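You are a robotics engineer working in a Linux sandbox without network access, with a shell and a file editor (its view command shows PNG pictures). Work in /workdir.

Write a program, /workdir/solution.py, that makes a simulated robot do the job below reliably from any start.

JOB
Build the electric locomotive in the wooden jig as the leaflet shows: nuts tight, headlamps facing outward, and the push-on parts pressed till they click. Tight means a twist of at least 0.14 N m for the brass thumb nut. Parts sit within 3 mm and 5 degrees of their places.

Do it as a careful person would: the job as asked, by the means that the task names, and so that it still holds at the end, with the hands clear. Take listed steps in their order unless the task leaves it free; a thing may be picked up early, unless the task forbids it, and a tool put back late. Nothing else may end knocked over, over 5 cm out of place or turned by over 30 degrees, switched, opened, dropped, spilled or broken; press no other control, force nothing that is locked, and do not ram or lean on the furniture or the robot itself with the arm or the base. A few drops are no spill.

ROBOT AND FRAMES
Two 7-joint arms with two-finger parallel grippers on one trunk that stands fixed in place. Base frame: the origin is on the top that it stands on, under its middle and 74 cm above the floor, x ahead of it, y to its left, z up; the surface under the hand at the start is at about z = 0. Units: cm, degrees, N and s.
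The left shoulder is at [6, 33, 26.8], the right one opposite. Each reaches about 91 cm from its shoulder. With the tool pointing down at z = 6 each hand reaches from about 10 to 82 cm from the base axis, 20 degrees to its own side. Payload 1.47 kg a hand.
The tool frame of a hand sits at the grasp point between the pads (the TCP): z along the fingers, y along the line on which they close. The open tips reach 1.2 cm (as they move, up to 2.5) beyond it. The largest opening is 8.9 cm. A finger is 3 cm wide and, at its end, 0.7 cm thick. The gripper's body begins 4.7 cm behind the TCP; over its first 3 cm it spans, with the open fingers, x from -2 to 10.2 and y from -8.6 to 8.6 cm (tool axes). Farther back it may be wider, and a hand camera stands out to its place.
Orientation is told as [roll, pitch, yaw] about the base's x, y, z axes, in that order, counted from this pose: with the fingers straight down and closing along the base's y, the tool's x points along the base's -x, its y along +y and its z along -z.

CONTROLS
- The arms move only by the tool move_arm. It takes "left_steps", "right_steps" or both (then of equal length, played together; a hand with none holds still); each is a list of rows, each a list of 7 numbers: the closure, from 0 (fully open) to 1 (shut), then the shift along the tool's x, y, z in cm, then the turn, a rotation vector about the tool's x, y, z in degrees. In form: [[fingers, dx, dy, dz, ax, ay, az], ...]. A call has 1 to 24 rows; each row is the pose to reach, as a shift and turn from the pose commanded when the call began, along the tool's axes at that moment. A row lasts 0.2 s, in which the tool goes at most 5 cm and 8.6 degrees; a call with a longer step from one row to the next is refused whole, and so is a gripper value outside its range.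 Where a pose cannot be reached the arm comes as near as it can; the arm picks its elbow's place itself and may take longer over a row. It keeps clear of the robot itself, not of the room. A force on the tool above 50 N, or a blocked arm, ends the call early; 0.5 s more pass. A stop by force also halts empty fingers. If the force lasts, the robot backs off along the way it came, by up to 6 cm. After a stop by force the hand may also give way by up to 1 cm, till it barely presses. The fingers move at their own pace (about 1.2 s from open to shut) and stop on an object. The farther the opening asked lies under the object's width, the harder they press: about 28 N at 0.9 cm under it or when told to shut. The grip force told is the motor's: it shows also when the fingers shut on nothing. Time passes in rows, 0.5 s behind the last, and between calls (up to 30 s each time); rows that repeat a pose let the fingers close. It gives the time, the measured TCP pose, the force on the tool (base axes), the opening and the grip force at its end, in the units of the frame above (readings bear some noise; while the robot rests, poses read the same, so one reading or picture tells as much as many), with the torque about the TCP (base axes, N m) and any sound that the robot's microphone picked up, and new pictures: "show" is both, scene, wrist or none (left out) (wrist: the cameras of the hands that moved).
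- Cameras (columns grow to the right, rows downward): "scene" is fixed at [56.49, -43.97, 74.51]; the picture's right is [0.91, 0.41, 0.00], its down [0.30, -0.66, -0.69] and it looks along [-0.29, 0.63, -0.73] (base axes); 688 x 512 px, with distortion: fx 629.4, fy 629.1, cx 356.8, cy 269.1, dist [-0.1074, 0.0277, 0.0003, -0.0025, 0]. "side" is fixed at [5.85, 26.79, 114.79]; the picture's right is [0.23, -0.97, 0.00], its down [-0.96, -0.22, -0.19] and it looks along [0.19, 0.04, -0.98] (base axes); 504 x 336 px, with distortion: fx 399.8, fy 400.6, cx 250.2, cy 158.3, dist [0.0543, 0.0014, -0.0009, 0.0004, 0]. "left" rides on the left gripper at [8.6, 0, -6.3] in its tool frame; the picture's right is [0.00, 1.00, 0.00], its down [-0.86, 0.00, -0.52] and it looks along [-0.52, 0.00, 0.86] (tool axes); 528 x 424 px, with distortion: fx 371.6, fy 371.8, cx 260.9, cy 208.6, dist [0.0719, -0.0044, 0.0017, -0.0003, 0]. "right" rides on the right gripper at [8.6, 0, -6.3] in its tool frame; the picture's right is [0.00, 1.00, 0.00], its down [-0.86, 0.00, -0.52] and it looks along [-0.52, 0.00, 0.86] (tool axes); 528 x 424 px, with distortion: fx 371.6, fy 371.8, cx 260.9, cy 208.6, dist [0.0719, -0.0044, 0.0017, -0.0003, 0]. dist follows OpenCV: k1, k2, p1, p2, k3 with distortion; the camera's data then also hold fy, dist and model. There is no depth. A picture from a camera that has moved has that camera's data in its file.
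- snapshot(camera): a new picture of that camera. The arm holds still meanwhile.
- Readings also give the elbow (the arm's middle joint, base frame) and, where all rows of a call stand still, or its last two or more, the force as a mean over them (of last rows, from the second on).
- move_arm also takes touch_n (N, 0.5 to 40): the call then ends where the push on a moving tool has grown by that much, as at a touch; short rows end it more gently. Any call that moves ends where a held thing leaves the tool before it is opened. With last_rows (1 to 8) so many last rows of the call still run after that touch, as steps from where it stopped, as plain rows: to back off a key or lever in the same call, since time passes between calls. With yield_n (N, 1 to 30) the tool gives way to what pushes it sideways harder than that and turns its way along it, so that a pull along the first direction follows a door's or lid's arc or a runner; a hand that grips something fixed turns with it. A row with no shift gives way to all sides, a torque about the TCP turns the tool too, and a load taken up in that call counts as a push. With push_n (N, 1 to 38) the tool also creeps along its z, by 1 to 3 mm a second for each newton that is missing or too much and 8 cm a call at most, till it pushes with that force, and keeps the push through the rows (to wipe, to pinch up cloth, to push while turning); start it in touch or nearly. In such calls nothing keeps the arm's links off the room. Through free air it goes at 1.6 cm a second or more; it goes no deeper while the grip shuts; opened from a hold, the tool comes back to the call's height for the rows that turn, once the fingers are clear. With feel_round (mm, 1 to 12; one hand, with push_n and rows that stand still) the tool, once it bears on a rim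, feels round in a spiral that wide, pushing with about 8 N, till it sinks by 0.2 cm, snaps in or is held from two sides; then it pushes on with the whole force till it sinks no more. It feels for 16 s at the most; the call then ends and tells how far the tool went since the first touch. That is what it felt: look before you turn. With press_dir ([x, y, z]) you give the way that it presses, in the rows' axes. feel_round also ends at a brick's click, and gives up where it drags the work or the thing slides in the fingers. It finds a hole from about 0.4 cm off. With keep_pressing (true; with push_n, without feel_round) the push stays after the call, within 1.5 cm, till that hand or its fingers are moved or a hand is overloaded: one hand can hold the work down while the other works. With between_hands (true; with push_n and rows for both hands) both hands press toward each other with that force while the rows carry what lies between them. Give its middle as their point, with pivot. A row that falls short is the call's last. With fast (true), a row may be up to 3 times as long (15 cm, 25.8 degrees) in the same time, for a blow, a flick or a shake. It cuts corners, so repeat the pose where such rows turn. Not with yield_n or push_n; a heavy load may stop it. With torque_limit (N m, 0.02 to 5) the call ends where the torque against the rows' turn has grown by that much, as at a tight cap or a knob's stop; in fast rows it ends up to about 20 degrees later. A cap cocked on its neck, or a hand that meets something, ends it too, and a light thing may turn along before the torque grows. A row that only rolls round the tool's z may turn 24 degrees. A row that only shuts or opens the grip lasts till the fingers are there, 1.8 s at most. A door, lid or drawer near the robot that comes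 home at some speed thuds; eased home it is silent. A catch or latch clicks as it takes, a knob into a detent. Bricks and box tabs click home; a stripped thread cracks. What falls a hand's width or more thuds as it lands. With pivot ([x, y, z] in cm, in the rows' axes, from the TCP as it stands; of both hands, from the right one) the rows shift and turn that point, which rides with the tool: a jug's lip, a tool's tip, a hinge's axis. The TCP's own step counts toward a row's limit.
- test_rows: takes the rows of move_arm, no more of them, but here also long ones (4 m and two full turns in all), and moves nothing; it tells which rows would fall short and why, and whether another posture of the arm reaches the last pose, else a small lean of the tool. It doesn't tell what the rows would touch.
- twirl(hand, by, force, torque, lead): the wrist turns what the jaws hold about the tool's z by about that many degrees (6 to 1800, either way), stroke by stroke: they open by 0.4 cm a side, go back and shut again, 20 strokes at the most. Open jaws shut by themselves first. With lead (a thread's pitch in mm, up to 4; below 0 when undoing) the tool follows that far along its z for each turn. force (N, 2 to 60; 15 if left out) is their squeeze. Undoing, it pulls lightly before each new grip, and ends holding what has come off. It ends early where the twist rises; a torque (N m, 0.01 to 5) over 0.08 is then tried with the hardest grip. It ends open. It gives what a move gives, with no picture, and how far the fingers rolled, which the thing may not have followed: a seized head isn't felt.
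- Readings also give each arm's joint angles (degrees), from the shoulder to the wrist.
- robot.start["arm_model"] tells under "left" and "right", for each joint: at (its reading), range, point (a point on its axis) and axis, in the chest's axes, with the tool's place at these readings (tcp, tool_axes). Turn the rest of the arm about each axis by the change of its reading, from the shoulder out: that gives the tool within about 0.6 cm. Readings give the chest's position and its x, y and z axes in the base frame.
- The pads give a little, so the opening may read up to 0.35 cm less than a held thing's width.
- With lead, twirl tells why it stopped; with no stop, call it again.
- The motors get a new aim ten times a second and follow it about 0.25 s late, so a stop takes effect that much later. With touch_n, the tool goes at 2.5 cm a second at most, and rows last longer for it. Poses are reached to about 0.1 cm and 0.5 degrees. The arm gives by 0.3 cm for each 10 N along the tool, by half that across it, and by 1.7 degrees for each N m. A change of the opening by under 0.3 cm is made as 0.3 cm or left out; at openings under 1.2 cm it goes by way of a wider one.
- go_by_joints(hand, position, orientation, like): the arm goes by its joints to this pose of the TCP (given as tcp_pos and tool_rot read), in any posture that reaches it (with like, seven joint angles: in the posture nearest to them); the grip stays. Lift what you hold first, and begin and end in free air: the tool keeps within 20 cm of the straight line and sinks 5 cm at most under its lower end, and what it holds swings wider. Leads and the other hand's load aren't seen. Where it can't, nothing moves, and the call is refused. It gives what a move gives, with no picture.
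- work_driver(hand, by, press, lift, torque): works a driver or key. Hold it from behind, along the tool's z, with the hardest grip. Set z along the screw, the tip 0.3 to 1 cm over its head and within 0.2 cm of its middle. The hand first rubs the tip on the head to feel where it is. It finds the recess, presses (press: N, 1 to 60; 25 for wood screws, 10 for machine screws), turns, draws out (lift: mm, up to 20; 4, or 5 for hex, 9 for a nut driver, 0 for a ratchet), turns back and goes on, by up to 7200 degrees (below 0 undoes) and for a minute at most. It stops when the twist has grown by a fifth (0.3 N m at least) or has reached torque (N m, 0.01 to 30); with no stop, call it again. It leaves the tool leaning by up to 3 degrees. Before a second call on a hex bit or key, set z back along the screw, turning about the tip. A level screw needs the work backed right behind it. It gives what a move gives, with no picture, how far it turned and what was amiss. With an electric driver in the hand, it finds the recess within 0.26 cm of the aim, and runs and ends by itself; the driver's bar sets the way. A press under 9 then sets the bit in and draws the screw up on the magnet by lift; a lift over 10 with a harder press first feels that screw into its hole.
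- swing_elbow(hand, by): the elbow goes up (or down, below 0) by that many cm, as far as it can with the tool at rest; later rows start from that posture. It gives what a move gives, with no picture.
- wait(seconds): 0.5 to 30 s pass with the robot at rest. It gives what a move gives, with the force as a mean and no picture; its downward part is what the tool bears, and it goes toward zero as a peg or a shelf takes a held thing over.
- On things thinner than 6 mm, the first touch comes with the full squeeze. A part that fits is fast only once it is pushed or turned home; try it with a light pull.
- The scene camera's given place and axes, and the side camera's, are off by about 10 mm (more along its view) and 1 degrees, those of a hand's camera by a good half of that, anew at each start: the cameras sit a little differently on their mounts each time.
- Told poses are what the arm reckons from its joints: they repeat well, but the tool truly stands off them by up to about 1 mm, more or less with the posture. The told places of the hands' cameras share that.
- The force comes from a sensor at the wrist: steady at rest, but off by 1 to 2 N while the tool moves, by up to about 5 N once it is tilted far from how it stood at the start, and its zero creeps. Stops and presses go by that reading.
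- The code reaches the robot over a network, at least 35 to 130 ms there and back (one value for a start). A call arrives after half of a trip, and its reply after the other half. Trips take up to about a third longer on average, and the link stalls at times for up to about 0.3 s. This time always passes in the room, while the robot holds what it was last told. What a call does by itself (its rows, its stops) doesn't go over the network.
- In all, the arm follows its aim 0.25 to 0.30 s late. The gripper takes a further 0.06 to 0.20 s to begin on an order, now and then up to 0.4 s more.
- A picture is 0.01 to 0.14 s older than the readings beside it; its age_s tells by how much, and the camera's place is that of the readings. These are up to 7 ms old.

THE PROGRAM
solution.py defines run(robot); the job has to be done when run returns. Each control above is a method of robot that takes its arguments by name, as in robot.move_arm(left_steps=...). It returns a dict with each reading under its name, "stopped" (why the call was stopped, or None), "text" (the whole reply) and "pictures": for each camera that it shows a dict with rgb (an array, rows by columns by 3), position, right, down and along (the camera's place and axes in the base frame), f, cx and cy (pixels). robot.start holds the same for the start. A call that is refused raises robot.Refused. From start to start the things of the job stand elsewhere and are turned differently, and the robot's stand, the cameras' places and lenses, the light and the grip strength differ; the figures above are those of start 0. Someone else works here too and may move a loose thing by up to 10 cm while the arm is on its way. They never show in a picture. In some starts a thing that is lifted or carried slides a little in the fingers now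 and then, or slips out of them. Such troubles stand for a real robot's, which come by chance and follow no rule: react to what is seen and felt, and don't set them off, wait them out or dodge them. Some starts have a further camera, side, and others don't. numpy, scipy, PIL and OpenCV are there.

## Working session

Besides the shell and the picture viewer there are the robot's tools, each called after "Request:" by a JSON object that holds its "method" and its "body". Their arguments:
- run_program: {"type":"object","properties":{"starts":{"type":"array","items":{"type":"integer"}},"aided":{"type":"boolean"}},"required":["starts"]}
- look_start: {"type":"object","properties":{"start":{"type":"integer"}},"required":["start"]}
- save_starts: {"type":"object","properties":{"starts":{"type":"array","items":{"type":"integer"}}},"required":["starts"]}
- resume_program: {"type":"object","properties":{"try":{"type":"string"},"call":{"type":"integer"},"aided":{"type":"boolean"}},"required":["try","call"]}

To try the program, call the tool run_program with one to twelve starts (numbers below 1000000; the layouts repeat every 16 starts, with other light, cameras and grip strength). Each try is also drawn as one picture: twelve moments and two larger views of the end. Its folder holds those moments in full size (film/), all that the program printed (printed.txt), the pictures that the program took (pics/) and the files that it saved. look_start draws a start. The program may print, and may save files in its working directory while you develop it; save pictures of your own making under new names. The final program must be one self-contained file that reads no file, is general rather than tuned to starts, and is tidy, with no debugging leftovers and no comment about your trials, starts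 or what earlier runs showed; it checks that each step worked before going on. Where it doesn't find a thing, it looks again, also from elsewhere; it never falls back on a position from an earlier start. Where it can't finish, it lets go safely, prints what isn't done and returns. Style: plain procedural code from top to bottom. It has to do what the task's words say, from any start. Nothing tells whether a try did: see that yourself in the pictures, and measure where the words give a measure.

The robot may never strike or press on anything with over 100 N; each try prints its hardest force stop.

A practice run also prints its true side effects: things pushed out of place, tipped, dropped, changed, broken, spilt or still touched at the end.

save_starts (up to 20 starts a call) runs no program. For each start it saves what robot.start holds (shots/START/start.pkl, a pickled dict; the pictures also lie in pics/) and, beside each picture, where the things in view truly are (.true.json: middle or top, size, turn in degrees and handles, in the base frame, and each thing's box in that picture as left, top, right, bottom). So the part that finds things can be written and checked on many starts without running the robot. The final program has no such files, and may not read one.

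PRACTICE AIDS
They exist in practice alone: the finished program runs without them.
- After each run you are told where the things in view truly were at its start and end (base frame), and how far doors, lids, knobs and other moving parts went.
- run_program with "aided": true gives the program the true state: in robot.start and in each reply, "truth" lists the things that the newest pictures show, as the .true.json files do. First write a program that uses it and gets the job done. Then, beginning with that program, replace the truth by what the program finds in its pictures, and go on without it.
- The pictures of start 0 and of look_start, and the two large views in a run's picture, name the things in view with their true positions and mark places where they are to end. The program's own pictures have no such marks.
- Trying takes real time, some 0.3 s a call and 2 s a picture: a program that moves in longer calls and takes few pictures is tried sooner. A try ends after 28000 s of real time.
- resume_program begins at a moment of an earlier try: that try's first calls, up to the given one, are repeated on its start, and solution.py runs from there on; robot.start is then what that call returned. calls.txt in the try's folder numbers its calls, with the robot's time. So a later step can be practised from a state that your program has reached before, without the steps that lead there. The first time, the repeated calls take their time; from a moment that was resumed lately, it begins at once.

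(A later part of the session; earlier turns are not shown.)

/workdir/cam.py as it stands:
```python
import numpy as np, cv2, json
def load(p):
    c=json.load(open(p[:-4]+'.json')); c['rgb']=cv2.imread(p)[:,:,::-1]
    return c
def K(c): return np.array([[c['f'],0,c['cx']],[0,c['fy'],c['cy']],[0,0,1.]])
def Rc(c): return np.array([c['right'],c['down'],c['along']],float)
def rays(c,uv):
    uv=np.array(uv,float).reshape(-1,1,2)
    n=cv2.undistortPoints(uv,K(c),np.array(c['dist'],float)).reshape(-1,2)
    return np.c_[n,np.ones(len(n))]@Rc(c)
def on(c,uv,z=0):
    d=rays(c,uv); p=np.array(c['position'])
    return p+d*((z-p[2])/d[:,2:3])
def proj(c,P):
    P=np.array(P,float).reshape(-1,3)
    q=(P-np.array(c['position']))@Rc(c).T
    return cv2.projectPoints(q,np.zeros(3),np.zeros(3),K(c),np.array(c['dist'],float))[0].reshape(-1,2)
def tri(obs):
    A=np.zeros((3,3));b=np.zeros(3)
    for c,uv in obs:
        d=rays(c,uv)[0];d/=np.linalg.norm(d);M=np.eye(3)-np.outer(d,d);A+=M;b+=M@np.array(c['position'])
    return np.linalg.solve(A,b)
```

```bash
cd /workdir && cat src/k0.py; cat t.py; cat rect.py
```

```text
import numpy as np, cv2, pickle, time
from scipy.spatial.transform import Rotation
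DOWN=np.diag([-1.,1,-1])
S={}
def pose(p=(0,0,0),R=None):
    T=np.eye(4); T[:3,3]=p
    if R is not None: T[:3,:3]=R
    return T
def turn(v): return Rotation.from_rotvec(v,degrees=True).as_matrix()
def tool(p,yaw,tilt=0): return pose(p,turn([0,0,yaw])@turn([0,tilt,0])@DOWN)
def chain(hand,q):
    m=S['model'][hand]; q=np.atleast_2d(q); n=len(q)
    a=np.radians(q-m['at']); T=np.tile(pose(S['chest']),(n,1,1)); out=[]
    for j in range(7):
        w=np.array(m['axis'][j]); w=w/np.linalg.norm(w); K=np.cross(np.eye(3),w); c=np.array(m['point'][j])
        E=np.tile(np.eye(4),(n,1,1))
        E[:,:3,:3]+=np.sin(a[:,j,None,None])*K+(1-np.cos(a[:,j,None,None]))*(K@K)
        E[:,:3,3]=c-E[:,:3,:3]@c
        T=T@E; out.append(T)
    F=np.stack(out,1)
    P=np.einsum('njab,jb->nja',F[:,:,:3,:3],np.array(m['point']))+F[:,:,:3,3]
    A=np.einsum('njab,jb->nja',F[:,:,:3,:3],np.array(m['axis']))
    return T@pose(m['tcp'],np.array(m['tool_axes']).T),P,A
def ik(hand,T,seed=None):
    T=np.array(T).reshape(-1,4,4); n=len(T); s=1 if hand=='right' else -1
    m=S['model'][hand]; lo,hi=np.array(m['range']).T
    if seed is None:
        w=T[:,:3,3]-T[:,:3,2]*25-np.array(m['point'][0]); th=np.degrees(np.arctan2(w[:,1],w[:,0]))
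        yaw=np.degrees(np.arctan2(-T[:,0,1],T[:,1,1])); r=np.hypot(w[:,0],w[:,1])
        q=np.zeros((n,7)); q[:,0]=s*th; q[:,1]=np.interp(r,[20,45,70],[-50,0,55]); q[:,3]=np.interp(r,[20,45,70],[165,125,40]); q[:,5]=180-q[:,1]-q[:,3]
        q[:,6]=-s*((yaw-th)%360-180)
    else: q=np.array(np.broadcast_to(seed,(n,7)),float)
    for it in range(25):
        F,P,A=chain(hand,q)
        e=np.c_[T[:,:3,3]-F[:,:3,3],30*Rotation.from_matrix(T[:,:3,:3]@F[:,:3,:3].transpose(0,2,1)).as_rotvec()]
        J=np.concatenate([np.cross(A,F[:,None,:3,3]-P),30*A],2).transpose(0,2,1)
        over=np.radians(q-np.clip(q,lo+20,hi-20)); W=np.where(over!=0,.3,0.); W[:,2]+=.02; b=W*over; b[:,2]+=.02*np.radians(q[:,2])
        H=J.transpose(0,2,1)@J+(W+.05)[:,:,None]*np.eye(7)
        d=np.degrees(np.linalg.solve(H,((e[:,None]@J)[:,0]-b)[...,None])[...,0])
        d*=np.minimum(1,20/(np.abs(d).max(1,keepdims=True)+1e-9)); q=np.clip(q+d,lo+3,hi-3)
    return q,np.linalg.norm(e,axis=1)
def init(robot):
    S.update(robot=robot,last=robot.start,model=robot.start['arm_model'],chest=np.array(robot.start['chest position']),grip={h:0. if robot.start[h+'_opening']>8.5 else 1. for h in('left','right')},log=[])
def call(name,**kw):
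    t=time.time(); r=getattr(S['robot'],name)(**kw)
    if 'left_tcp_pos' in r: S['last']=r
    with open('log.txt','a') as f: f.write(f"== {name} {time.time()-t:.2f}s {({k:v for k,v in kw.items() if 'steps' not in k})}\n{r['text']}\n")
    return r
def now(h):
    r=S['last']; return pose(r[h+'_tcp_pos'],Rotation.from_euler('xyz',r[h+'_tool_rot'],degrees=True).as_matrix()@DOWN)
def jump(h,T):
    q,e=ik(h,T)
    if e[0]>.3: print('no ik',h,T[:3,3],e); return
    return call('go_by_joints',hand=h,position=T[:3,3].tolist(),orientation=Rotation.from_matrix(T[:3,:3]@DOWN).as_euler('xyz',degrees=True).tolist(),like=q[0].tolist())
def line(h,T,step=4.5,hold=0,**kw):
    D=np.linalg.inv(now(h))@T; d=D[:3,3]; w=Rotation.from_matrix(D[:3,:3]).as_rotvec(degrees=True)
    n=int(max(1,np.ceil(np.linalg.norm(d)/step),np.ceil(np.linalg.norm(w)/8)))
    rows=[[S['grip'][h],*(d*k/n).tolist(),*(w*k/n).tolist()] for k in range(1,n+1)]
    return call('move_arm',**{h+'_steps':rows+rows[-1:]*hold},**kw)
CAMP=np.array([8.6,0,-6.3]); CAMA=np.array([-.5159,0,.8567])
def shot(h,name):
    r=call('snapshot',camera=h); S['log'].append((h,name,{k:v for k,v in {**S['last'],**r}.items() if k not in('truth','arm_model')})); return r
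def dump(): pickle.dump(S['log'],open('log.pkl','wb'))
def cam_at(c,yaw,tilt):
    T=tool(c,yaw,tilt); T[:3,3]-=T[:3,:3]@CAMP; return T
from dev import *
L=pickle.load(open('runs/004_start5/log.pkl','rb'))+pickle.load(open('runs/005_start1/log.pkl','rb'))
D=[]
for h,n,r in L:
    v=make_view(h,r['pictures'][h],8.9); T=np.eye(4); T[:3,:3]=Rotation.from_euler('xyz',r[h+'_tool_rot'],degrees=True).as_matrix()@DOWN; T[:3,3]=r[h+'_tcp_pos']
    D.append(gap(T,v['tool']))
D=np.array(D); print(D[:57].mean(0).round(3),D[:57].std(0).round(3),D[57:].mean(0).round(3),D[57:].std(0).round(3))
V=load_log('runs/004_start5/log.pkl')
for k in MODELS: print(k,len(MODELS[k]['edge']),len(MODELS[k]['skin']),len(MODELS[k]['normals']))
ims=[]
for k,T,name in (('chassis',flat(40.4,29.5,0,-83),'chassis'),('footplate',flat(40.4,-5.3,0,-85),'foot'),('jig',flat(26.4,7.1,0,-89),'jig')):
    for v in [v for v in V if v['name']==name]:
        t=time.time(); F,m,e=refine(k,T,[v],[2,2,1,2,2,5],(25,20,12,8,6,4,2.5,1.5,1.5)); print(k,gap(T,F).round(2),round(m,2),round(time.time()-t,2))
        ims.append(overlay(v,[(k,F)],pad=1.05))
sheet(ims,4)
import pickle, numpy as np, cv2
from cam import *
L=pickle.load(open('runs/004_start5/log.pkl','rb'))
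def rect(i,c0,yaw,z,ex,ey,k,side=None):
    h,n,r=L[i]; c=r['pictures'][h]
    a=np.arange(-ex,ex,1/k); b=np.arange(ey,-ey,-1/k); A,B=np.meshgrid(a,b); t=np.radians(yaw)
    R=np.array([[np.cos(t),-np.sin(t),0],[np.sin(t),np.cos(t),0],[0,0,1]])
    P=np.stack([A,B,A*0+z],-1).reshape(-1,3)@R.T+[*c0,0]
    uv=proj(c,P).reshape(*A.shape,2).astype(np.float32)
    im=cv2.remap(c['rgb'][:,:,::-1].copy(),uv[...,0],uv[...,1],cv2.INTER_CUBIC)
    im=(255*(im/255.)**.65).astype(np.uint8); g=im.copy()
    for v in range(-int(ex),int(ex)+1):
        cv2.line(g,(int((v+ex)*k),0),(int((v+ex)*k),9999),(255,120,0),1); cv2.putText(im,str(v),(int((v+ex)*k),12),0,.4,(0,0,255))
    for v in range(-int(ey),int(ey)+1):
        cv2.line(g,(0,int((ey-v)*k)),(9999,int((ey-v)*k)),(255,120,0),1); cv2.putText(im,str(v),(0,int((ey-v)*k)),0,.4,(0,0,255))
    return cv2.addWeighted(im,.7,g,.3,0)
if __name__=='__main__':
  cv2.imwrite('v/a.png',np.vstack([rect(0,[40.4,29.5],-83,3,12.5,2.5,60),rect(2,[40.4,29.5],-83,3,12.5,3,60),rect(33,[40.4,-5.3],-85,1.4,12.5,4,60),rect(35,[40.4,-5.3],-85,1.4,12.5,4.5,60),rect(8,[25.3,8.6],-86,1.2,12.5,5,60)]))
```

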